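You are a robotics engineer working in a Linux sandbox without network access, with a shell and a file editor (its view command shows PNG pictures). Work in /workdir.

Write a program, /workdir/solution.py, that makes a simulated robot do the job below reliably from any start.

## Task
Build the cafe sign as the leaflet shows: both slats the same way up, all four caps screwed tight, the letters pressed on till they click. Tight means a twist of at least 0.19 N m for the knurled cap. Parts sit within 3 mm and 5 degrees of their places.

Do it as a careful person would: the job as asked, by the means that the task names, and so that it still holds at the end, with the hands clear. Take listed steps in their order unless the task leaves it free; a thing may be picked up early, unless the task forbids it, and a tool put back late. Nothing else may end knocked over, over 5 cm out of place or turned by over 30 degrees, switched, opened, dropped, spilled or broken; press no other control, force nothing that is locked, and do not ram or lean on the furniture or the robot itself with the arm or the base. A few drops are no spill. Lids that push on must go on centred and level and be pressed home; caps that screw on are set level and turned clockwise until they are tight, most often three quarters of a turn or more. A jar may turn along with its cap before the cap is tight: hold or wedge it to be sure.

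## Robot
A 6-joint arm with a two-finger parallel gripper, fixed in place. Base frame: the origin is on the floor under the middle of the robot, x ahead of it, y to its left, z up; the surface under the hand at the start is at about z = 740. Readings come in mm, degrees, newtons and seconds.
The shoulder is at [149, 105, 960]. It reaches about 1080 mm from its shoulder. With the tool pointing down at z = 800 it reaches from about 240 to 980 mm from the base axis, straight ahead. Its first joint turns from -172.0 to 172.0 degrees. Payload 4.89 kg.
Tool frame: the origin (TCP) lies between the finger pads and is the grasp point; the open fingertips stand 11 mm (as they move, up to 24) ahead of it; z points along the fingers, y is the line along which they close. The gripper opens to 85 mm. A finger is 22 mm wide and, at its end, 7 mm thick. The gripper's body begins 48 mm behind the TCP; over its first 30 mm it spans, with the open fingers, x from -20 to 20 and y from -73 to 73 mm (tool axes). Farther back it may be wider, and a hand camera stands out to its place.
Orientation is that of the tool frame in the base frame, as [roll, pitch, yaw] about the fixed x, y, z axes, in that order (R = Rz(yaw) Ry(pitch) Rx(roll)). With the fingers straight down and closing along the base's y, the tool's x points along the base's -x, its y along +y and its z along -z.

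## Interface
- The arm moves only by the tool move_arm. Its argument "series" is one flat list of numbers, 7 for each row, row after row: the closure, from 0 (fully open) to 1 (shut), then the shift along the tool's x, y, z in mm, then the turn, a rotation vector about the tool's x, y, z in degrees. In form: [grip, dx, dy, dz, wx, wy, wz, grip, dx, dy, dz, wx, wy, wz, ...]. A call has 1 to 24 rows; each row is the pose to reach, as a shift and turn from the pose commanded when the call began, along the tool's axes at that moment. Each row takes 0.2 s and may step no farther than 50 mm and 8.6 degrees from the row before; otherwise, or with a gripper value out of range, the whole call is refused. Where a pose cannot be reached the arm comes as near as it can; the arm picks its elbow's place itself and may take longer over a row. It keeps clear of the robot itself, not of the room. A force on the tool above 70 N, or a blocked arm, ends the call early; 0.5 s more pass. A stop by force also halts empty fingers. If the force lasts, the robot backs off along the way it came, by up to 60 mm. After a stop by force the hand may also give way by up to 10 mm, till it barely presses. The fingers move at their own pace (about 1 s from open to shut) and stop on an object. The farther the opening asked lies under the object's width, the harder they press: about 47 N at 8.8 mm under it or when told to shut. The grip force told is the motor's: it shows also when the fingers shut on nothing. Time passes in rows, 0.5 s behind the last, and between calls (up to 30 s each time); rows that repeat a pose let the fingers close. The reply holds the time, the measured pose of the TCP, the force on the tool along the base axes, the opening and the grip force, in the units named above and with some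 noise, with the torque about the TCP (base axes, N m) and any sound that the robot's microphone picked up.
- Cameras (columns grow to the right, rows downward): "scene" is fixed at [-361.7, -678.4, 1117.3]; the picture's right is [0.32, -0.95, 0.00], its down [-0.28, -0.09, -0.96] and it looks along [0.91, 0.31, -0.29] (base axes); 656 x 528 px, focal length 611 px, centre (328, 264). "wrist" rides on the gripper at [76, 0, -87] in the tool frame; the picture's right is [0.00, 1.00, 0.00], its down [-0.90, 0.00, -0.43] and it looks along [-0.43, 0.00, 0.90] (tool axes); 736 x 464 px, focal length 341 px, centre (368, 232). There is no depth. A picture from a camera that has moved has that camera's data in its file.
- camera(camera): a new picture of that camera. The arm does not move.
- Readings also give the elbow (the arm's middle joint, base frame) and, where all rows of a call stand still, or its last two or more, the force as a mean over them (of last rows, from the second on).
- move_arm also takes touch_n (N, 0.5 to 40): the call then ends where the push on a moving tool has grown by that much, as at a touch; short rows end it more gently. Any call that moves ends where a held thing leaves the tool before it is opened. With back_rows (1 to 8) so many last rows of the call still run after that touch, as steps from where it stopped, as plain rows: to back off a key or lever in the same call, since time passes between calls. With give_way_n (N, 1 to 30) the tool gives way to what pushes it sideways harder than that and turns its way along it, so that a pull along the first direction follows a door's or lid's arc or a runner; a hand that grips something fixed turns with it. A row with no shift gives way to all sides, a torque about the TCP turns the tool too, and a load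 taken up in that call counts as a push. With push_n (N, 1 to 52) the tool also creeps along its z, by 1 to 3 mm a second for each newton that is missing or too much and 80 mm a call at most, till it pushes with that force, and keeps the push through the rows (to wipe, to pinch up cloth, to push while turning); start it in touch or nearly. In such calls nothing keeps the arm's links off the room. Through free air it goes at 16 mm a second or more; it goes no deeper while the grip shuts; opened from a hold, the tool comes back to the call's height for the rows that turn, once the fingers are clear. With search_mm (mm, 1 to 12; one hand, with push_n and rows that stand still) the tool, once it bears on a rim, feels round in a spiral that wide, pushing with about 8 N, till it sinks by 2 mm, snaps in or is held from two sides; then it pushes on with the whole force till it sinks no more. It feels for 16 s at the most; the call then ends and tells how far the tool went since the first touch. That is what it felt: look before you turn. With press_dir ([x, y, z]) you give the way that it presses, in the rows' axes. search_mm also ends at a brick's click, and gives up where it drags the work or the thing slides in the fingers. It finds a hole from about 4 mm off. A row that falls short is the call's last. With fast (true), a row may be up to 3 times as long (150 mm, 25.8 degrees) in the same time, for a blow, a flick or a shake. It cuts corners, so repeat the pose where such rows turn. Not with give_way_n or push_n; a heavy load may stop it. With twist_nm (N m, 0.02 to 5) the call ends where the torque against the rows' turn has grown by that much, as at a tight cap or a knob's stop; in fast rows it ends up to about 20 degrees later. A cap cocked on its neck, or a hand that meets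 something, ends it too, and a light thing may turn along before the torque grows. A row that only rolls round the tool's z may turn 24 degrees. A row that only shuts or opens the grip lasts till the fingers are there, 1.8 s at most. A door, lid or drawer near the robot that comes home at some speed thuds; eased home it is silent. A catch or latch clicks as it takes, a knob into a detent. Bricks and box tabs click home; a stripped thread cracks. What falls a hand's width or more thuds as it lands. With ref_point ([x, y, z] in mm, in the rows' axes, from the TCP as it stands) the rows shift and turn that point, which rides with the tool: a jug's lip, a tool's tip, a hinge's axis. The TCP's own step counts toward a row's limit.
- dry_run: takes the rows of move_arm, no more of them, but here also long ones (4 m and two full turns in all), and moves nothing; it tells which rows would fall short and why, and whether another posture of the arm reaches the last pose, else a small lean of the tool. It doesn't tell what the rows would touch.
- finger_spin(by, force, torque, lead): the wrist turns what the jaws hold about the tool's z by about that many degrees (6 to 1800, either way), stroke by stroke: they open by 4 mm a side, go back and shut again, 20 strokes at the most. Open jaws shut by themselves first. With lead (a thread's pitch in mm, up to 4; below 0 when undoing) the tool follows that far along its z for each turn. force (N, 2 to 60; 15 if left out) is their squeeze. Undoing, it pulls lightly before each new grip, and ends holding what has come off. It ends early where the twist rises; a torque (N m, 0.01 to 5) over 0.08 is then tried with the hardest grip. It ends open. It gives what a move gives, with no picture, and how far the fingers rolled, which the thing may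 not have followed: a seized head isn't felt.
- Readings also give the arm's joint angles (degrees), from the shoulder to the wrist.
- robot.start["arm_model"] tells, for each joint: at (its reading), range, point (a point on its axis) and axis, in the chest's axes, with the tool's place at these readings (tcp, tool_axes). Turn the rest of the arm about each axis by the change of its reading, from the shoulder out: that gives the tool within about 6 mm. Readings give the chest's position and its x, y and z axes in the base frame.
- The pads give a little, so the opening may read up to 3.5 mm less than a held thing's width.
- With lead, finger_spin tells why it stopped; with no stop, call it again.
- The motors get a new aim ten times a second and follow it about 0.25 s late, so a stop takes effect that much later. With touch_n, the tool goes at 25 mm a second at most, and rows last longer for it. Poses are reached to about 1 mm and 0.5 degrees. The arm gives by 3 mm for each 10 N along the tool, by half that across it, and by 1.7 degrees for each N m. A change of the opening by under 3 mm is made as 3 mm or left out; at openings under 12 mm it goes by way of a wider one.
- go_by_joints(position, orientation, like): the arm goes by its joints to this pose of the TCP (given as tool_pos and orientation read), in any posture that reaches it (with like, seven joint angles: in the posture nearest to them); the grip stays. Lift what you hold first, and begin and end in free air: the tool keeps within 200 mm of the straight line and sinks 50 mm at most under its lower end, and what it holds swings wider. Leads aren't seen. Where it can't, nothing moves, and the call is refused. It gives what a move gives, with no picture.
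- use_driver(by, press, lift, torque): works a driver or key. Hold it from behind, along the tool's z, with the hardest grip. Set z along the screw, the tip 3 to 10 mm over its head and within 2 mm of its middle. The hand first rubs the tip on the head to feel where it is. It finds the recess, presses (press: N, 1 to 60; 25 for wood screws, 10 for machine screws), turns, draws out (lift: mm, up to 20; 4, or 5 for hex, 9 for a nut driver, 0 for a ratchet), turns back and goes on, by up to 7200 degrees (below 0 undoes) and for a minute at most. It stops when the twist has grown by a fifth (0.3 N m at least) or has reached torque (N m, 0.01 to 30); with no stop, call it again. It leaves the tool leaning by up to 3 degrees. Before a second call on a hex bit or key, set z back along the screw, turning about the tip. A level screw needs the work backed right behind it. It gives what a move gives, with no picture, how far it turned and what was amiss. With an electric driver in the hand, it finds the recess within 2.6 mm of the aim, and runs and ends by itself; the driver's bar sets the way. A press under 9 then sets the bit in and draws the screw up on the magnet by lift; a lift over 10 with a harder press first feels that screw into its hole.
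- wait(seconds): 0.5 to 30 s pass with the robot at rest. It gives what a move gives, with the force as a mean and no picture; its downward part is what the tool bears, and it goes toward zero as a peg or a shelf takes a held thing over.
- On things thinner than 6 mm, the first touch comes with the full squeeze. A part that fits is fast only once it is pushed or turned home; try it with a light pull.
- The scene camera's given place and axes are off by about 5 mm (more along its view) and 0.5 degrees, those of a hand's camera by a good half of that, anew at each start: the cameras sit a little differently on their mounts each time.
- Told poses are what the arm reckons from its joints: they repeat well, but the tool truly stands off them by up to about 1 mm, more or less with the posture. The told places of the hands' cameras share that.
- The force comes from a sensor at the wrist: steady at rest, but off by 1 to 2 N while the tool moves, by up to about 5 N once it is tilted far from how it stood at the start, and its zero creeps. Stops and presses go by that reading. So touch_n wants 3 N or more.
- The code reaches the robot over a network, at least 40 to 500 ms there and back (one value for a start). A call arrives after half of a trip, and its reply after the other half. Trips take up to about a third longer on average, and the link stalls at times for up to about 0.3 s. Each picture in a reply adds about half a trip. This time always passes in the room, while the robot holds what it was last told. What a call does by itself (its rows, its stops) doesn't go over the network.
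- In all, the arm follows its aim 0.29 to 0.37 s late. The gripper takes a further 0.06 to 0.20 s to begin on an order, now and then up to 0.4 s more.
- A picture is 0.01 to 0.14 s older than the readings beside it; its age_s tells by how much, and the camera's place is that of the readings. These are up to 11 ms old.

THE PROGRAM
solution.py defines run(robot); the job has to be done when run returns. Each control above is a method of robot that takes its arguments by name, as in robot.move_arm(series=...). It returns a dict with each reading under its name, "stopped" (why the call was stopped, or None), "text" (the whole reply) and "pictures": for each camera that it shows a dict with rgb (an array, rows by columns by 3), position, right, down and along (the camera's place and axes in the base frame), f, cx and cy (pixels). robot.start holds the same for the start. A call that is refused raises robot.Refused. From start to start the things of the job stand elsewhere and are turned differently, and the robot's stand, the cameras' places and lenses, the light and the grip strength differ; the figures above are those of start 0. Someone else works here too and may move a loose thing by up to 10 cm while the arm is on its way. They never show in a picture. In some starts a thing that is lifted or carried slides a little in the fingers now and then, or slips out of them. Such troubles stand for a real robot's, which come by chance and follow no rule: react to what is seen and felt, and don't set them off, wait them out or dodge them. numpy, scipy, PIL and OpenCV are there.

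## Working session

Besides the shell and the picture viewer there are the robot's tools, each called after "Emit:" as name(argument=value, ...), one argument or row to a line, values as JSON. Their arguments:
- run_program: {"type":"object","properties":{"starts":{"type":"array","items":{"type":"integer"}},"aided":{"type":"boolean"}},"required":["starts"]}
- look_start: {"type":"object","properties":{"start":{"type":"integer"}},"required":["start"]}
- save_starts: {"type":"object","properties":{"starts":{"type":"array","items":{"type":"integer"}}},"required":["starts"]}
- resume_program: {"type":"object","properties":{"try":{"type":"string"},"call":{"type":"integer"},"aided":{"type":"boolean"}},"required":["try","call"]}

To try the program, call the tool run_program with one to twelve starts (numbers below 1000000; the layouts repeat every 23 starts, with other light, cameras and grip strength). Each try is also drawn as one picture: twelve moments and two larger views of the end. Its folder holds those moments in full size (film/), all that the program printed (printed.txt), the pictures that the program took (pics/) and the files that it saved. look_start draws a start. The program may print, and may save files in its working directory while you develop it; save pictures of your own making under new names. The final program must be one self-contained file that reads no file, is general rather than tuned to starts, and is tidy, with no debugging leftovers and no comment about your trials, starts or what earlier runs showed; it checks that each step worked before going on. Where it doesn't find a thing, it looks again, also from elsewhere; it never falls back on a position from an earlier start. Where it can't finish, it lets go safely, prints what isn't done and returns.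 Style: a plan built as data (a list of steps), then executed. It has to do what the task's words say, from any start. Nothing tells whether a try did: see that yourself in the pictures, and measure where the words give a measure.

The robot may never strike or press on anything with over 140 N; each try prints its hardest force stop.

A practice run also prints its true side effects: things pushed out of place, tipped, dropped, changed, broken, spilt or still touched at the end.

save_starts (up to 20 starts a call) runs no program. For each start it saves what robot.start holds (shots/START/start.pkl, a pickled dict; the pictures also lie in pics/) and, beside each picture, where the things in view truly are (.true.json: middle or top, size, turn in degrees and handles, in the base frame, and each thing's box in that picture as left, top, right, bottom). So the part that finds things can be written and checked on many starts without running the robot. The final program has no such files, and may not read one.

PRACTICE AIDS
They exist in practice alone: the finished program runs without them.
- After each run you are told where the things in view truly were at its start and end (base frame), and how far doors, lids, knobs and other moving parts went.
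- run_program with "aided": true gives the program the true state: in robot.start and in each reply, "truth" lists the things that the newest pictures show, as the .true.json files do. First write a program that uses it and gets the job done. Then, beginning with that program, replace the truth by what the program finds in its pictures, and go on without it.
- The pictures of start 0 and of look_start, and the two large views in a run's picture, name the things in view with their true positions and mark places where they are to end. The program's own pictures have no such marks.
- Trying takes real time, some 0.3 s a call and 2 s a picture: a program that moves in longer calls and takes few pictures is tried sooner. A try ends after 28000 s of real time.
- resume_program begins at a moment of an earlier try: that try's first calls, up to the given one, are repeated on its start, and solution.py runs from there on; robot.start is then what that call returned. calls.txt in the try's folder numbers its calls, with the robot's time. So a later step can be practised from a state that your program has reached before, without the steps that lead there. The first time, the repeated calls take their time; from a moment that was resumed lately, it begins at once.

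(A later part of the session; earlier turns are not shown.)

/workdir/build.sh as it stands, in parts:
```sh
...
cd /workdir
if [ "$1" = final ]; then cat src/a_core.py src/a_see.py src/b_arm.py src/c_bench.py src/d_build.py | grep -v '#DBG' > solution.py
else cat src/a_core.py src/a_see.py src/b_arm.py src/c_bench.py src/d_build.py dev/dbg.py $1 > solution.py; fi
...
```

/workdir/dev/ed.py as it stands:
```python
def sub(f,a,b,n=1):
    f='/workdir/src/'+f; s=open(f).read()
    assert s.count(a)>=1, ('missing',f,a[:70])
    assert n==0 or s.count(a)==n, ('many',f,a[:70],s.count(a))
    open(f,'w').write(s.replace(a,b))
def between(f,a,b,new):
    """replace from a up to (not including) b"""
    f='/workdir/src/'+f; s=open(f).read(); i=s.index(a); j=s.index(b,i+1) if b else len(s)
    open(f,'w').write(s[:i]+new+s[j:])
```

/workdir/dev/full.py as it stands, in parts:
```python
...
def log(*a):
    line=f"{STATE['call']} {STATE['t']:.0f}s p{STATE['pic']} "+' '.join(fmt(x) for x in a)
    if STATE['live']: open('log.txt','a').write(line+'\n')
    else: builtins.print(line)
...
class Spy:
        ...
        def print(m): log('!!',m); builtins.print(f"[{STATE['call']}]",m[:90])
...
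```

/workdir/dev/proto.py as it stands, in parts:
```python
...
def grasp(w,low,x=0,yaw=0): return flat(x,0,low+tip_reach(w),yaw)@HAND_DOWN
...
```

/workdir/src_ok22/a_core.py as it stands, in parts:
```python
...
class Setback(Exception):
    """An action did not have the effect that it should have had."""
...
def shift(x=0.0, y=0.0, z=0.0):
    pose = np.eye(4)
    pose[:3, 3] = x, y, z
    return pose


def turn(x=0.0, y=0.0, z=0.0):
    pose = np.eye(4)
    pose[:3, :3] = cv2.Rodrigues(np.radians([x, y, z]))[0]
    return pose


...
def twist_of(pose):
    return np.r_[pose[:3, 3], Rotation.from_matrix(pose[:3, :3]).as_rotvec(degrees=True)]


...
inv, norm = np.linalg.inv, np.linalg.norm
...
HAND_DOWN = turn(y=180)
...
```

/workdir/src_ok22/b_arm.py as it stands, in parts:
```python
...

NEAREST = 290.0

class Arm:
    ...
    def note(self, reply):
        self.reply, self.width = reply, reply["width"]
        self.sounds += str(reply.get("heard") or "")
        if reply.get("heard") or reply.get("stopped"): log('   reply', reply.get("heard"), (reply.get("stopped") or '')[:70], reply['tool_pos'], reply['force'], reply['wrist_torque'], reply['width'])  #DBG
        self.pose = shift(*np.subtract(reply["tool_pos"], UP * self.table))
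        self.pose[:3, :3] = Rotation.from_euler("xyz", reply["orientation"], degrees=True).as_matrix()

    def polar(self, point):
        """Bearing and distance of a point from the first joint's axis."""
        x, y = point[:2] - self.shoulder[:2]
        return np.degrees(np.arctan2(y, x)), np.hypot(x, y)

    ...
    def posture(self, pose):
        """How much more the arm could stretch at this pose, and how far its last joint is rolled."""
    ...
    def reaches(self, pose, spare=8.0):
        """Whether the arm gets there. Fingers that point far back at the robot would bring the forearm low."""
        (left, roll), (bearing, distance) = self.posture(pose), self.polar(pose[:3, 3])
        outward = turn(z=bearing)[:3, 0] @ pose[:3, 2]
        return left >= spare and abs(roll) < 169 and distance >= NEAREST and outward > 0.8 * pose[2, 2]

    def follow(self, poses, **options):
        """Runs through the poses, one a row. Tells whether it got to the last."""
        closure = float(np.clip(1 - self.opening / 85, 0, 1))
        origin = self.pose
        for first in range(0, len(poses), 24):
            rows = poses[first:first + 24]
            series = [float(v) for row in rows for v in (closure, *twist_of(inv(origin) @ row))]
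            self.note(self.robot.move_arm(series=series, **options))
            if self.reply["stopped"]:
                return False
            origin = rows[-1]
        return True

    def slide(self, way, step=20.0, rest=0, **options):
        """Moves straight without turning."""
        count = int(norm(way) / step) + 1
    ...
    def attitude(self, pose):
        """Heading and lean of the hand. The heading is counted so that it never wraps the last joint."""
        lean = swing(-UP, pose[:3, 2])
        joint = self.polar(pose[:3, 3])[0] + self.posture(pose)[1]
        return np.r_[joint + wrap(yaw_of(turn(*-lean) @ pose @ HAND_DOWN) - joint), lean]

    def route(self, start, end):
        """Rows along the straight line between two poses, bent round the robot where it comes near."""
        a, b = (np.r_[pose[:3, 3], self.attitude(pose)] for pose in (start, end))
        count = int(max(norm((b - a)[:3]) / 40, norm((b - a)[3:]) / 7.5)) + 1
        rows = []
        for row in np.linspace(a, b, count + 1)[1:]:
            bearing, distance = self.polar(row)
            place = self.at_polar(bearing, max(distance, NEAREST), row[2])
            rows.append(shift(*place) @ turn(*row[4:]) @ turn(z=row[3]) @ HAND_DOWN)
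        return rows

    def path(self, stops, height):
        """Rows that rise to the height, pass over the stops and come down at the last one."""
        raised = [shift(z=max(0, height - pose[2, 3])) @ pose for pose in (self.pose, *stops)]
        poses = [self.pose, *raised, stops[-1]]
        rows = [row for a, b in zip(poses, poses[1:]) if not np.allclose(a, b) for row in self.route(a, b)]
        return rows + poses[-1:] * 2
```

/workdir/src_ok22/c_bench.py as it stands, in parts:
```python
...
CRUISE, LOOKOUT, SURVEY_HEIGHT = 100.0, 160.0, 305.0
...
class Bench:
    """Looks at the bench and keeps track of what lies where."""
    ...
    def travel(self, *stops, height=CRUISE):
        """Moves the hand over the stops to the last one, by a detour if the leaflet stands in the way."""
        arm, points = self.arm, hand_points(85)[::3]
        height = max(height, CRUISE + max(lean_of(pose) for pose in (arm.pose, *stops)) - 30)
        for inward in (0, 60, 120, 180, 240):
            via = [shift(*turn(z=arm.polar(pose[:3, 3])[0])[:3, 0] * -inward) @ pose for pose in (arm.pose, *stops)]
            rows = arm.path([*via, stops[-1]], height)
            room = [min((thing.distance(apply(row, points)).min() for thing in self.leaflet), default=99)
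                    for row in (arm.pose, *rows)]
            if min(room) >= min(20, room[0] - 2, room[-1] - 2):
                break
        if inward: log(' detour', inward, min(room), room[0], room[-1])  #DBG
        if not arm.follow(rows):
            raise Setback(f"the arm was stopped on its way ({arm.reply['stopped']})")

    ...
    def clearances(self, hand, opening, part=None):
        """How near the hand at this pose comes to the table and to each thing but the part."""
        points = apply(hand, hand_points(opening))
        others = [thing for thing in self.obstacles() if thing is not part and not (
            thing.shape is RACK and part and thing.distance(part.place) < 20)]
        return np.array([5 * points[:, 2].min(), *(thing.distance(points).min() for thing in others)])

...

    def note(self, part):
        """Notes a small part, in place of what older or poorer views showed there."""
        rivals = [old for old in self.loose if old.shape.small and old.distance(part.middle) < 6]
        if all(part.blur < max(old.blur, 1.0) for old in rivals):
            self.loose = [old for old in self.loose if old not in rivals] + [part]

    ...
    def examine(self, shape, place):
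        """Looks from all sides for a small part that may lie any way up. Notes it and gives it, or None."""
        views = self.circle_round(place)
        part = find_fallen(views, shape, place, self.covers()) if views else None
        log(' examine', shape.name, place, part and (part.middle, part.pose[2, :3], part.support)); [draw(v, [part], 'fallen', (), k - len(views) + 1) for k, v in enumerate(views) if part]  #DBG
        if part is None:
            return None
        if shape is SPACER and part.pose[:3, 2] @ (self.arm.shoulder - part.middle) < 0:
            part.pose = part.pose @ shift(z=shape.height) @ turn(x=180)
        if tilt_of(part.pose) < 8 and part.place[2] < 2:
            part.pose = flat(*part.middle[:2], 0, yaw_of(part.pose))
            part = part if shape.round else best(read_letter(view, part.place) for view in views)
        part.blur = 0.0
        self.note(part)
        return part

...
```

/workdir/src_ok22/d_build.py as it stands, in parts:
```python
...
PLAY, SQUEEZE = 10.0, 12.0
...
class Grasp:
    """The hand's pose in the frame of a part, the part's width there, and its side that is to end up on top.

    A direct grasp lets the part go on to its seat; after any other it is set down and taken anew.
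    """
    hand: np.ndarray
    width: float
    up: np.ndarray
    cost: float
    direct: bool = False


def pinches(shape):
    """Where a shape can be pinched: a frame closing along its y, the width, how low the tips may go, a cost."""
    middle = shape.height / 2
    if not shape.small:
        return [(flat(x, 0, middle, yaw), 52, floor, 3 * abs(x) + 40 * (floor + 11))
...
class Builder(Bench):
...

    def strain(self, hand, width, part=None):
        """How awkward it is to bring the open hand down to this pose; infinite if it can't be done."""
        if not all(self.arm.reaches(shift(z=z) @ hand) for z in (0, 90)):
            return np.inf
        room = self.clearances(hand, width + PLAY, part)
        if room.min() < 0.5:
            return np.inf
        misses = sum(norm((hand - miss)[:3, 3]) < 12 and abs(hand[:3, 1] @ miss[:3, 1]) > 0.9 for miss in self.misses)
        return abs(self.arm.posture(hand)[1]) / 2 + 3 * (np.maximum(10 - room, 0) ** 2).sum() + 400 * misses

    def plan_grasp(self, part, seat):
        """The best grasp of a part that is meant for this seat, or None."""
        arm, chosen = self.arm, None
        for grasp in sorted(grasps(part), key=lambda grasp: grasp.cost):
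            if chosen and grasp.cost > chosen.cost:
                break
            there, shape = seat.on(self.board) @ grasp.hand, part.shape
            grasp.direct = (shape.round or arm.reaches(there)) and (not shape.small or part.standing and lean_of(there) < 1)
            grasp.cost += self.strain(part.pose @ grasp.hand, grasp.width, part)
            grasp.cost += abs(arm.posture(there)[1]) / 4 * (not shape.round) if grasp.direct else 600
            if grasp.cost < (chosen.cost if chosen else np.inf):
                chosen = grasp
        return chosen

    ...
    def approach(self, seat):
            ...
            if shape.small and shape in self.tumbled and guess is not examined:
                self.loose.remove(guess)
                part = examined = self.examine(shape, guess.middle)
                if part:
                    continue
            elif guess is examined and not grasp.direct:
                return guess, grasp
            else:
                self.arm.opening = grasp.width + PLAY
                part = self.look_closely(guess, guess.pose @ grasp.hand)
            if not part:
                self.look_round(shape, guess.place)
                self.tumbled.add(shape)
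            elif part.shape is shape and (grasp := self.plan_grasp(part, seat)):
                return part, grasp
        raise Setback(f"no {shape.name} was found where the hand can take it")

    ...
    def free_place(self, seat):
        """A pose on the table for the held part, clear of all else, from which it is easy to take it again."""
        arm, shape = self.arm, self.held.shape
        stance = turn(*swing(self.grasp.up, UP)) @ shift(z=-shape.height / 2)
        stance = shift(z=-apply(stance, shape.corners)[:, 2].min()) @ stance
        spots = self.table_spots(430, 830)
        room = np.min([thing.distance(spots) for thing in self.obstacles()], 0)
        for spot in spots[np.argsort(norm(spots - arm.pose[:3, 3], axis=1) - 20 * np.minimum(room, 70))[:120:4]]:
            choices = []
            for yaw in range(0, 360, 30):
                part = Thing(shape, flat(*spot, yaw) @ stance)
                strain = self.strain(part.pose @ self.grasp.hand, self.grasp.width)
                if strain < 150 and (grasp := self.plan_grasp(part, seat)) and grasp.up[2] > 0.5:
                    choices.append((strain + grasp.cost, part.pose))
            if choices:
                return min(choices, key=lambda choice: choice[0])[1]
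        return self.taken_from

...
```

```bash
cd /workdir && export OMP_NUM_THREADS=1 OPENBLAS_NUM_THREADS=1; cat > /tmp/e.py <<'E'
exec(open('/workdir/dev/ed.py').read())
sub('b_arm.py','NEAREST = 290.0','NEAREST, MOST_FOLDED = 290.0, 650.0')
sub('b_arm.py','''        return left >= spare and abs(roll) < 169 and distance >= NEAREST and outward > 0.8 * pose[2, 2]
''','''        return (spare < left < MOST_FOLDED - spare and abs(roll) < 169 and distance > NEAREST
                and outward > 0.8 * pose[2, 2])

    def within_reach(self, pose):
        """The pose, shifted in or out as far as the elbow needs."""
        bearing, distance = self.polar(pose[:3, 3])
        outward = turn(z=bearing)[:3, 0]
        pose = shift(*outward * max(0, NEAREST - distance)) @ pose
        for _ in range(6):
            left = self.posture(pose)[0]
            pose = shift(*outward * (left - np.clip(left, 2, MOST_FOLDED))) @ pose
        return pose
''')
sub('b_arm.py','''            if self.reply["stopped"]:
                return False
            origin = rows[-1]
''','''            origin = rows[-1]
            if self.reply["stopped"] or (not options and norm((self.pose - origin)[:3, 3]) > 10):
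                log('   short', self.pose[:3, 3], origin[:3, 3], self.posture(self.pose), self.reply['joint angles']) if not self.reply["stopped"] else 0  #DBG
                return False
''')
between('b_arm.py','''        """Rows along the straight''','''    def path(''','''        """Rows along the straight line between two poses, bent where it would leave the arm's reach."""
        a, b = (np.r_[pose[:3, 3], self.attitude(pose)] for pose in (start, end))
        for step in (40, 30, 20, 10):
            count = int(max(norm((b - a)[:3]) / step, norm((b - a)[3:]) / 7.5)) + 2
            rows = [self.within_reach(shift(*row[:3]) @ turn(*row[4:]) @ turn(z=row[3]) @ HAND_DOWN)
                    for row in np.linspace(a, b, count)]
            if norm(np.diff(rows, axis=0)[:, :3, 3], axis=1).max() < 46:
                break
        return rows[1:]

''')
sub('b_arm.py','''        return rows + poses[-1:] * 2''','''        return rows + [self.within_reach(stops[-1])] * 2''')
sub('c_bench.py','''({arm.reply['stopped']})")''','''({arm.reply['stopped'] or 'out of reach'})")''')
sub('c_bench.py','''        if all(part.blur < max(old.blur, 1.0) for old in rivals):
''','''        if sure or all(part.blur < max(old.blur, 1.0) and part.support > old.support - 0.15 for old in rivals):
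''')
sub('c_bench.py','def note(self, part):','def note(self, part, sure=False):')
sub('c_bench.py','''        part.blur = 0.0
        self.note(part)
''','''        self.note(part, sure=True)
''')
sub('d_build.py','''    direct: bool = False
''','''    direct: bool = False

    @property
    def opening(self):
        """The opening to come in with. It is narrow for the slats, which lie close together."""
        return self.width + (PLAY if self.width < 50 else PLAY / 2)
''')
sub('d_build.py','def strain(self, hand, width, part=None):','def strain(self, hand, opening, part=None):')
sub('d_build.py','self.clearances(hand, width + PLAY, part)','self.clearances(hand, opening, part)')
sub('d_build.py','grasp.hand, grasp.width, part)','grasp.hand, grasp.opening, part)')
sub('d_build.py','self.grasp.hand, self.grasp.width)','self.grasp.hand, self.grasp.opening)')
sub('d_build.py','opening = grasp.width + PLAY','opening = grasp.opening',2)
E
python3 /tmp/e.py; cat > dev/stress.py <<'E'

# practice only: the hand opens in mid-carry now and then, to exercise the recovery
_travel=Bench.travel
RNG=None; DROPS={}
def _drop(self,*stops,height=CRUISE):
    global RNG
    arm=self.arm
    if RNG is None: RNG=np.random.default_rng(int(self.robot.start['pictures']['wrist']['rgb'].sum()))
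    if self.held and self.grasp.direct and arm.pose[2,3]<45 and norm((arm.pose-stops[-1])[:2,3])>60 and self.seat not in DROPS:
        DROPS[self.seat]=1; s=self.held.shape
        if RNG.random()<(.7 if not s.small else .2 if s.round else .6):
            rows=arm.path(stops,CRUISE); k=int(RNG.integers(4,8)) if RNG.random()<.5 else int(RNG.integers(4,len(rows)))
            rows=rows[:k+2]
            if len(rows)>20: arm.follow(rows[:-10]); rows=rows[-10:]
            c=[1-arm.opening/85]*(len(rows)-2)+[1-(arm.width+6)/85]*2
            arm.note(self.robot.move_arm(series=[float(v) for g,row in zip(c,rows) for v in (g,*twist_of(inv(arm.pose)@row))]))
            arm.opening=arm.width; raise Setback('test drop '+s.name)
    _travel(self,*stops,height=height)
Bench.travel=_drop
E
./build.sh dev/stress.py; python3 -c "print([(n,n%23) for n in (118,120,121,130,127,129,132,135)])"
```

```text
1754 solution.py
[(118, 3), (120, 5), (121, 6), (130, 15), (127, 12), (129, 14), (132, 17), (135, 20)]
```

Emit:
run_program(
  starts=[118,120,121,130,127,129,132,135],
  aided=true,
)

```text
start 118: the program ran to its end; ended at 1509 s after 649 calls; force stops 0; side effects: none; picture: runs/023_start118/film.png
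truly, at the start (base frame, mm): sign backboard middle [639.0, 96.0, 766.0], turned -95.0 degrees; sign spacer middle [812.0, -54.0, 750.0], turned -131.0 degrees; sign spacer middle [498.0, -82.0, 750.0], turned -5.0 degrees; sign spacer middle [543.0, -260.0, 750.0], turned 168.0 degrees; sign spacer middle [713.0, -210.0, 750.0], turned -73.0 degrees; teal arrow slat middle [700.0, 444.0, 758.0], turned 2.0 degrees; white letter slat middle [707.0, 361.0, 761.0], turned 4.0 degrees; knurled cap middle [518.0, -392.0, 748.0], turned 132.0 degrees; knurled cap middle [428.0, -125.0, 748.0], turned -53.0 degrees; knurled cap middle [936.0, -135.0, 748.0], turned 90.0 degrees; knurled cap middle [567.0, -320.0, 748.0], turned -130.0 degrees; raised f letter middle [627.0, -398.0, 747.0], turned -176.0 degrees; raised e letter middle [780.0, 78.0, 747.0], turned 54.0 degrees; raised c letter middle [855.0, 42.0, 747.0], turned -153.0 degrees; raised a letter middle [819.0, -249.0, 747.0], turned 93.0 degrees
truly, at the end (base frame, mm): sign backboard middle [639.0, 97.0, 766.0], turned -95.0 degrees; sign spacer middle [588.0, -34.0, 768.0], turned -125.0 degrees; sign spacer middle [668.0, -41.0, 768.0], turned 64.0 degrees; sign spacer middle [610.0, 234.0, 768.0], turned -159.0 degrees; teal arrow slat middle [662.0, 294.0, 754.0], turned 1.0 degrees; white letter slat middle [679.0, 94.0, 783.0], turned -95.0 degrees; knurled cap middle [518.0, -392.0, 748.0], turned 132.0 degrees; knurled cap middle [428.0, -125.0, 748.0], turned -53.0 degrees; knurled cap middle [936.0, -135.0, 748.0], turned 90.0 degrees; knurled cap middle [567.0, -320.0, 748.0], turned -130.0 degrees; raised f letter middle [627.0, -398.0, 747.0], turned -176.0 degrees; raised e letter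 middle [780.0, 78.0, 747.0], turned 54.0 degrees; raised c letter middle [855.0, 42.0, 747.0], turned -153.0 degrees; raised a letter middle [819.0, -249.0, 747.0], turned 93.0 degrees
[176] Setback: test drop teal slat
[294] Setback: no teal slat was found where the hand can take it
[412] Setback: no teal slat was found where the hand can take it
[530] Setback: no teal slat was found where the hand can take it
[645] Setback: no teal slat was found where the hand can take it
[649] Not done: lay the teal slat on the lower studs; set a cap on the upper left stud; screw th

start 120: the program ran to its end; ended at 1093 s after 543 calls; force stops 0; side effects: none; picture: runs/023_start120/film.png
truly, at the start (base frame, mm): sign backboard middle [599.0, 202.0, 766.0], turned -9.0 degrees; sign spacer middle [555.0, -284.0, 750.0], turned 44.0 degrees; sign spacer middle [868.0, 88.0, 750.0], turned -124.0 degrees; sign spacer middle [923.0, 9.0, 750.0], turned -170.0 degrees; sign spacer middle [608.0, 33.0, 750.0], turned 62.0 degrees; teal arrow slat middle [701.0, 546.0, 758.0], turned -3.0 degrees; white letter slat middle [725.0, 460.0, 761.0], turned -2.0 degrees; knurled cap middle [690.0, -143.0, 748.0], turned -9.0 degrees; knurled cap middle [516.0, 2.0, 748.0], turned 114.0 degrees; knurled cap middle [640.0, -54.0, 748.0], turned 4.0 degrees; knurled cap middle [953.0, -39.0, 748.0], turned -21.0 degrees; raised f letter middle [670.0, 47.0, 747.0], turned 87.0 degrees; raised e letter middle [744.0, -66.0, 747.0], turned 153.0 degrees; raised c letter middle [800.0, 49.0, 747.0], turned -138.0 degrees; raised a letter middle [523.0, -185.0, 747.0], turned 95.0 degrees
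truly, at the end (base frame, mm): sign backboard middle [589.0, 199.0, 766.0], turned -7.0 degrees; sign spacer middle [555.0, -284.0, 750.0], turned 44.0 degrees; sign spacer middle [472.0, 381.0, 750.0], turned -83.0 degrees; sign spacer middle [923.0, 9.0, 750.0], turned -170.0 degrees; sign spacer middle [460.0, 256.0, 768.0], turned -75.0 degrees; teal arrow slat middle [701.0, 546.0, 758.0], turned -3.0 degrees; white letter slat middle [725.0, 460.0, 761.0], turned -2.0 degrees; knurled cap middle [690.0, -143.0, 748.0], turned -9.0 degrees; knurled cap middle [516.0, 2.0, 748.0], turned 114.0 degrees; knurled cap middle [640.0, -54.0, 748.0], turned 4.0 degrees; knurled cap middle [953.0, -39.0, 748.0], turned -21.0 degrees; raised f letter middle [670.0, 47.0, 747.0], turned 87.0 degrees; raised e letter middle [744.0, -66.0, 747.0], turned 153.0 degrees; raised c letter middle [800.0, 49.0, 747.0], turned -138.0 degrees; raised a letter middle [523.0, -185.0, 747.0], turned 95.0 degrees
[65] Setback: test drop spacer
[201] Setback: the spacer is no longer in the fingers
[345] Setback: the spacer does not go down on to its seat
[453] Setback: the spacer does not go down on to its seat
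[537] Setback: the spacer does not go down on to its seat
[543] Not done: put a spacer on the upper left stud; put a spacer on the upper right stud; put a

start 121: the program ran to its end; ended at 2061 s after 850 calls; force stops 0; side effects: none; picture: runs/023_start121/film.png
truly, at the start (base frame, mm): sign backboard middle [638.0, 330.0, 766.0], turned -171.0 degrees; sign spacer middle [538.0, -261.0, 750.0], turned 80.0 degrees; sign spacer middle [460.0, -210.0, 750.0], turned 126.0 degrees; sign spacer middle [866.0, -14.0, 750.0], turned 152.0 degrees; sign spacer middle [421.0, 158.0, 750.0], turned 175.0 degrees; teal arrow slat middle [645.0, 607.0, 758.0], turned -3.0 degrees; white letter slat middle [653.0, 512.0, 761.0], turned 5.0 degrees; knurled cap middle [634.0, 104.0, 748.0], turned 103.0 degrees; knurled cap middle [652.0, -121.0, 748.0], turned -2.0 degrees; knurled cap middle [577.0, 148.0, 748.0], turned -171.0 degrees; knurled cap middle [718.0, 90.0, 748.0], turned -92.0 degrees; raised f letter middle [780.0, 76.0, 747.0], turned -146.0 degrees; raised e letter middle [636.0, -69.0, 747.0], turned 69.0 degrees; raised c letter middle [446.0, -138.0, 747.0], turned -44.0 degrees; raised a letter middle [507.0, 79.0, 747.0], turned -1.0 degrees
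truly, at the end (base frame, mm): sign backboard middle [638.0, 312.0, 766.0], turned -174.0 degrees; sign spacer middle [500.0, 338.0, 768.0], turned 124.0 degrees; sign spacer middle [776.0, 286.0, 768.0], turned -156.0 degrees; sign spacer middle [768.0, 365.0, 768.0], turned 59.0 degrees; sign spacer middle [507.0, 258.0, 768.0], turned 180.0 degrees; teal arrow slat middle [653.0, 433.0, 745.0], turned 9.0 degrees; white letter slat middle [634.0, 351.0, 783.0], turned 6.0 degrees; knurled cap middle [634.0, 104.0, 748.0], turned 103.0 degrees; knurled cap middle [652.0, -121.0, 748.0], turned -2.0 degrees; knurled cap middle [577.0, 148.0, 748.0], turned -171.0 degrees; knurled cap middle [718.0, 90.0, 748.0], turned -92.0 degrees; raised f letter middle [780.0, 76.0, 747.0], turned -146.0 degrees; raised e letter middle [636.0, -69.0, 747.0], turned 69.0 degrees; raised c letter middle [446.0, -138.0, 747.0], turned -44.0 degrees; raised a letter middle [507.0, 79.0, 747.0], turned -1.0 degrees
[58] Setback: test drop spacer
[121] Setback: the arm was stopped on its way (stopped in row 4: the held thing left the tool; t
[344] Setback: test drop white slat
[380] Setback: test drop teal slat
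[498] Setback: no teal slat was found where the hand can take it
[613] Setback: no teal slat was found where the hand can take it
[731] Setback: no teal slat was found where the hand can take it
[846] Setback: no teal slat was found where the hand can take it
[850] Not done: lay the teal slat on the lower studs; set a cap on the upper left stud; screw th

start 130: the program ran to its end; ended at 2963 s after 1224 calls; force stops 0; side effects: none; picture: runs/023_start130/film.png
truly, at the start (base frame, mm): sign backboard middle [433.0, 637.0, 766.0], turned -51.0 degrees; sign spacer middle [697.0, 422.0, 750.0], turned 41.0 degrees; sign spacer middle [420.0, 457.0, 750.0], turned -48.0 degrees; sign spacer middle [833.0, 348.0, 750.0], turned -157.0 degrees; sign spacer middle [268.0, 511.0, 750.0], turned -124.0 degrees; teal arrow slat middle [177.0, 884.0, 758.0], turned 45.0 degrees; white letter slat middle [254.0, 841.0, 761.0], turned 38.0 degrees; knurled cap middle [525.0, 396.0, 748.0], turned -122.0 degrees; knurled cap middle [591.0, 285.0, 748.0], turned -138.0 degrees; knurled cap middle [634.0, 152.0, 748.0], turned -161.0 degrees; knurled cap middle [643.0, 415.0, 748.0], turned 59.0 degrees; raised f letter middle [619.0, 651.0, 747.0], turned -140.0 degrees; raised e letter middle [680.0, 312.0, 747.0], turned -113.0 degrees; raised c letter middle [309.0, 303.0, 747.0], turned 40.0 degrees; raised a letter middle [740.0, 529.0, 747.0], turned 162.0 degrees
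truly, at the end (base frame, mm): sign backboard middle [434.0, 635.0, 766.0], turned -52.0 degrees; sign spacer middle [382.0, 765.0, 768.0], turned -94.0 degrees; sign spacer middle [486.0, 504.0, 768.0], turned -136.0 degrees; sign spacer middle [319.0, 716.0, 768.0], turned -89.0 degrees; teal arrow slat middle [402.0, 611.0, 780.0], turned -52.0 degrees; white letter slat middle [465.0, 660.0, 783.0], turned -52.0 degrees; knurled cap middle [319.0, 716.0, 791.0], turned -127.0 degrees; knurled cap middle [549.0, 553.0, 791.0], turned -155.0 degrees; knurled cap middle [486.0, 504.0, 791.0], turned -139.0 degrees; knurled cap middle [382.0, 766.0, 791.0], turned -63.0 degrees; raised f letter middle [481.0, 641.0, 790.0], turned -52.0 degrees; raised e letter middle [511.0, 601.0, 790.0], turned -52.0 degrees; raised c letter middle [419.0, 719.0, 790.0], turned -52.0 degrees; raised a letter middle [450.0, 680.0, 790.0], turned -52.0 degrees
[109] Setback: test drop spacer
[236] Setback: test drop white slat
[352] Setback: test drop cap
[593] Setback: test drop letter C
[700] Setback: test drop letter A
[856] Setback: no letter A was found where the hand can take it
[867] Setback: the arm was stopped on its way (out of reach)
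[994] Setback: no letter A was found where the hand can take it
[1113] Setback: test drop letter F
[1224] The sign is built.

start 127: the program ran to its end; ended at 195 s after 122 calls; force stops 0; side effects: none; picture: runs/023_start127/film.png
truly, at the start (base frame, mm): sign backboard middle [455.0, 629.0, 766.0], turned -45.0 degrees; sign spacer middle [672.0, 257.0, 750.0], turned -26.0 degrees; sign spacer middle [712.0, 292.0, 750.0], turned 50.0 degrees; sign spacer middle [692.0, 191.0, 750.0], turned 155.0 degrees; sign spacer middle [726.0, 247.0, 750.0], turned 53.0 degrees; teal arrow slat middle [233.0, 867.0, 758.0], turned 47.0 degrees; white letter slat middle [328.0, 840.0, 761.0], turned 48.0 degrees; knurled cap middle [814.0, 479.0, 748.0], turned -82.0 degrees; knurled cap middle [443.0, 352.0, 748.0], turned -153.0 degrees; knurled cap middle [659.0, 696.0, 748.0], turned 30.0 degrees; knurled cap middle [663.0, 417.0, 748.0], turned 147.0 degrees; raised f letter middle [406.0, 472.0, 747.0], turned -18.0 degrees; raised e letter middle [729.0, 590.0, 747.0], turned 93.0 degrees; raised c letter middle [709.0, 490.0, 747.0], turned 152.0 degrees; raised a letter middle [840.0, 557.0, 747.0], turned 80.0 degrees
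truly, at the end (base frame, mm): sign backboard middle [455.0, 629.0, 766.0], turned -45.0 degrees; sign spacer middle [672.0, 257.0, 750.0], turned -26.0 degrees; sign spacer middle [712.0, 292.0, 750.0], turned 50.0 degrees; sign spacer middle [692.0, 191.0, 750.0], turned 155.0 degrees; sign spacer middle [726.0, 247.0, 750.0], turned 53.0 degrees; teal arrow slat middle [233.0, 867.0, 758.0], turned 47.0 degrees; white letter slat middle [328.0, 840.0, 761.0], turned 48.0 degrees; knurled cap middle [814.0, 479.0, 748.0], turned -82.0 degrees; knurled cap middle [443.0, 352.0, 748.0], turned -153.0 degrees; knurled cap middle [659.0, 696.0, 748.0], turned 30.0 degrees; knurled cap middle [663.0, 417.0, 748.0], turned 147.0 degrees; raised f letter middle [406.0, 472.0, 747.0], turned -18.0 degrees; raised e letter middle [729.0, 590.0, 747.0], turned 93.0 degrees; raised c letter middle [709.0, 490.0, 747.0], turned 152.0 degrees; raised a letter middle [840.0, 557.0, 747.0], turned 80.0 degrees
[58] Setback: the board is not where it was
[73] Setback: the board is not where it was
[88] Setback: the board is not where it was
[103] Setback: the board is not where it was
[118] Setback: the board is not where it was
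[122] Not done: choose the top of the sign; have all studs within reach; put a spacer on the upp

start 129: the program ran to its end; ended at 1654 s after 876 calls; force stops 0; side effects: none; picture: runs/023_start129/film.png
truly, at the start (base frame, mm): sign backboard middle [527.0, 607.0, 766.0], turned -61.0 degrees; sign spacer middle [855.0, 318.0, 750.0], turned 156.0 degrees; sign spacer middle [757.0, 195.0, 750.0], turned 162.0 degrees; sign spacer middle [699.0, 406.0, 750.0], turned 170.0 degrees; sign spacer middle [737.0, 502.0, 750.0], turned -73.0 degrees; teal arrow slat middle [281.0, 844.0, 758.0], turned 46.0 degrees; white letter slat middle [323.0, 771.0, 761.0], turned 41.0 degrees; knurled cap middle [341.0, 507.0, 748.0], turned -71.0 degrees; knurled cap middle [484.0, 289.0, 748.0], turned -153.0 degrees; knurled cap middle [806.0, 548.0, 748.0], turned -61.0 degrees; knurled cap middle [710.0, 267.0, 748.0], turned 24.0 degrees; raised f letter middle [638.0, 297.0, 747.0], turned -73.0 degrees; raised e letter middle [924.0, 442.0, 747.0], turned -157.0 degrees; raised c letter middle [432.0, 403.0, 747.0], turned -7.0 degrees; raised a letter middle [760.0, 349.0, 747.0], turned -52.0 degrees
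truly, at the end (base frame, mm): sign backboard middle [492.0, 587.0, 766.0], turned -50.0 degrees; sign spacer middle [548.0, 458.0, 768.0], turned -153.0 degrees; sign spacer middle [610.0, 509.0, 768.0], turned -125.0 degrees; teal arrow slat middle [461.0, 562.0, 780.0], turned -50.0 degrees; white letter slat middle [522.0, 613.0, 783.0], turned -50.0 degrees; knurled cap middle [609.0, 509.0, 791.0], turned -99.0 degrees; knurled cap middle [547.0, 458.0, 791.0], turned -140.0 degrees; knurled cap middle [375.0, 666.0, 791.0], turned -43.0 degrees; knurled cap middle [437.0, 717.0, 791.0], turned -65.0 degrees; raised f letter middle [538.0, 594.0, 790.0], turned -50.0 degrees; raised e letter middle [570.0, 556.0, 790.0], turned -50.0 degrees; raised c letter middle [474.0, 671.0, 790.0], turned -50.0 degrees; raised a letter middle [506.0, 632.0, 790.0], turned -50.0 degrees
[58] Setback: the fingers did not get the spacer
[121] Setback: test drop spacer
[252] Setback: test drop white slat
[633] Setback: test drop letter C
[702] Setback: the fingers met something beside the letter C
[876] The sign is built.

start 132: the program ran to its end; ended at 211 s after 124 calls; force stops 0; side effects: none; picture: runs/023_start132/film.png
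truly, at the start (base frame, mm): sign backboard middle [509.0, 526.0, 766.0], turned -41.0 degrees; sign spacer middle [514.0, 161.0, 750.0], turned -70.0 degrees; sign spacer middle [608.0, 123.0, 750.0], turned -119.0 degrees; sign spacer middle [687.0, 346.0, 750.0], turned 20.0 degrees; sign spacer middle [622.0, 289.0, 750.0], turned -19.0 degrees; teal arrow slat middle [315.0, 810.0, 758.0], turned 41.0 degrees; white letter slat middle [402.0, 764.0, 761.0], turned 45.0 degrees; knurled cap middle [793.0, 204.0, 748.0], turned -120.0 degrees; knurled cap middle [726.0, 314.0, 748.0], turned 158.0 degrees; knurled cap middle [548.0, 201.0, 748.0], turned 129.0 degrees; knurled cap middle [914.0, 306.0, 748.0], turned 44.0 degrees; raised f letter middle [720.0, 524.0, 747.0], turned 6.0 degrees; raised e letter middle [804.0, 509.0, 747.0], turned 147.0 degrees; raised c letter middle [604.0, 670.0, 747.0], turned -27.0 degrees; raised a letter middle [903.0, 435.0, 747.0], turned -88.0 degrees
truly, at the end (base frame, mm): sign backboard middle [509.0, 526.0, 766.0], turned -41.0 degrees; sign spacer middle [514.0, 161.0, 750.0], turned -70.0 degrees; sign spacer middle [608.0, 123.0, 750.0], turned -119.0 degrees; sign spacer middle [687.0, 346.0, 750.0], turned 20.0 degrees; sign spacer middle [622.0, 289.0, 750.0], turned -19.0 degrees; teal arrow slat middle [315.0, 810.0, 758.0], turned 41.0 degrees; white letter slat middle [402.0, 764.0, 761.0], turned 45.0 degrees; knurled cap middle [793.0, 204.0, 748.0], turned -120.0 degrees; knurled cap middle [726.0, 314.0, 748.0], turned 158.0 degrees; knurled cap middle [548.0, 201.0, 748.0], turned 129.0 degrees; knurled cap middle [914.0, 306.0, 748.0], turned 44.0 degrees; raised f letter middle [720.0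, 524.0, 747.0], turned 6.0 degrees; raised e letter middle [804.0, 509.0, 747.0], turned 147.0 degrees; raised c letter middle [604.0, 670.0, 747.0], turned -27.0 degrees; raised a letter middle [903.0, 435.0, 747.0], turned -88.0 degrees
[60] Setback: the board is not where it was
[75] Setback: the board is not where it was
[90] Setback: the board is not where it was
[105] Setback: the board is not where it was
[120] Setback: the board is not where it was
[124] Not done: choose the top of the sign; have all studs within reach; put a spacer on the upp

start 135: the program ran to its end; ended at 2172 s after 1019 calls; force stops 0; side effects: none; picture: runs/023_start135/film.png
truly, at the start (base frame, mm): sign backboard middle [658.0, 465.0, 766.0], turned 136.0 degrees; sign spacer middle [660.0, 223.0, 750.0], turned -171.0 degrees; sign spacer middle [603.0, 318.0, 750.0], turned -180.0 degrees; sign spacer middle [935.0, 324.0, 750.0], turned -127.0 degrees; sign spacer middle [793.0, 507.0, 750.0], turned -100.0 degrees; teal arrow slat middle [332.0, 756.0, 758.0], turned 44.0 degrees; white letter slat middle [422.0, 713.0, 761.0], turned 42.0 degrees; knurled cap middle [866.0, 366.0, 748.0], turned 67.0 degrees; knurled cap middle [780.0, 154.0, 748.0], turned -57.0 degrees; knurled cap middle [679.0, 142.0, 748.0], turned 128.0 degrees; knurled cap middle [524.0, 268.0, 748.0], turned -108.0 degrees; raised f letter middle [856.0, 11.0, 747.0], turned -87.0 degrees; raised e letter middle [749.0, 209.0, 747.0], turned 177.0 degrees; raised c letter middle [877.0, 295.0, 747.0], turned -112.0 degrees; raised a letter middle [912.0, 124.0, 747.0], turned -59.0 degrees
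truly, at the end (base frame, mm): sign backboard middle [658.0, 463.0, 766.0], turned 136.0 degrees; sign spacer middle [534.0, 528.0, 768.0], turned 140.0 degrees; sign spacer middle [589.0, 586.0, 768.0], turned 159.0 degrees; sign spacer middle [727.0, 340.0, 768.0], turned -89.0 degrees; sign spacer middle [783.0, 398.0, 768.0], turned -43.0 degrees; teal arrow slat middle [630.0, 434.0, 780.0], turned -44.0 degrees; white letter slat middle [686.0, 492.0, 783.0], turned -44.0 degrees; knurled cap middle [727.0, 341.0, 791.0], turned 173.0 degrees; knurled cap middle [533.0, 529.0, 791.0], turned -59.0 degrees; knurled cap middle [589.0, 586.0, 791.0], turned 82.0 degrees; knurled cap middle [783.0, 398.0, 791.0], turned -90.0 degrees; raised f letter middle [704.0, 474.0, 790.0], turned -44.0 degrees; raised e letter middle [740.0, 440.0, 790.0], turned -44.0 degrees; raised c letter middle [632.0, 544.0, 790.0], turned -44.0 degrees; raised a letter middle [668.0, 509.0, 790.0], turned -44.0 degrees
[117] Setback: test drop spacer
[290] Setback: test drop teal slat
[395] Setback: test drop cap
[584] Setback: test drop cap
[685] Setback: test drop letter C
[745] Setback: the arm was stopped on its way (stopped in row 5: the held thing left the tool; t
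[832] Setback: test drop letter A
[932] Setback: test drop letter F
[1019] The sign is built.
```

```bash
cd /workdir && ls && wc -l src/*.py && ls runs 2>/dev/null | tail -30; cat dev/lg.sh; cat dev/rng.sh
```

```text
build.sh
dev
pics
runs
shots
solution.py
src
src_ok22
start0
  471 src/a_core.py
  291 src/a_see.py
  139 src/b_arm.py
  279 src/c_bench.py
  510 src/d_build.py
 1690 total
019_start5
020_start3
021_start48
021_start50
021_start53
021_start55
021_start57
021_start59
021_start65
021_start67
021_start70
021_start77
022_start102
022_start108
022_start73
022_start81
022_start83
022_start86
022_start87
022_start89
022_start91
022_start92
023_start118
023_start120
023_start121
023_start127
023_start129
023_start130
023_start132
023_start135
#!/bin/bash
# lg.sh run  -> compact log
d=$(ls -d /workdir/runs/*$([[ $1 == *_* ]] && echo $1 || echo _start$1) | tail -1)
sed -E 's/stopped in row [0-9]*: //; s/the force on the tool changed by as much as was aske?/touch/; s/ +reply None//; s/-?0\.00([] ])/0\1/g; s/(\.[0-9])0([] ])/\1\2/g; s/ 0\./ ./g; s/-0\./-./g' $d/log.txt | cut -c1-${2:-170}
#!/bin/bash
# rng.sh run from to [width]
dev/lg.sh $1 ${4:-150} | awk -v a=$2 -v b=$3 '$1>=a && $1<=b' | grep -v -E " (spin|way|spot) " | cut -d' ' -f1,3-
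```

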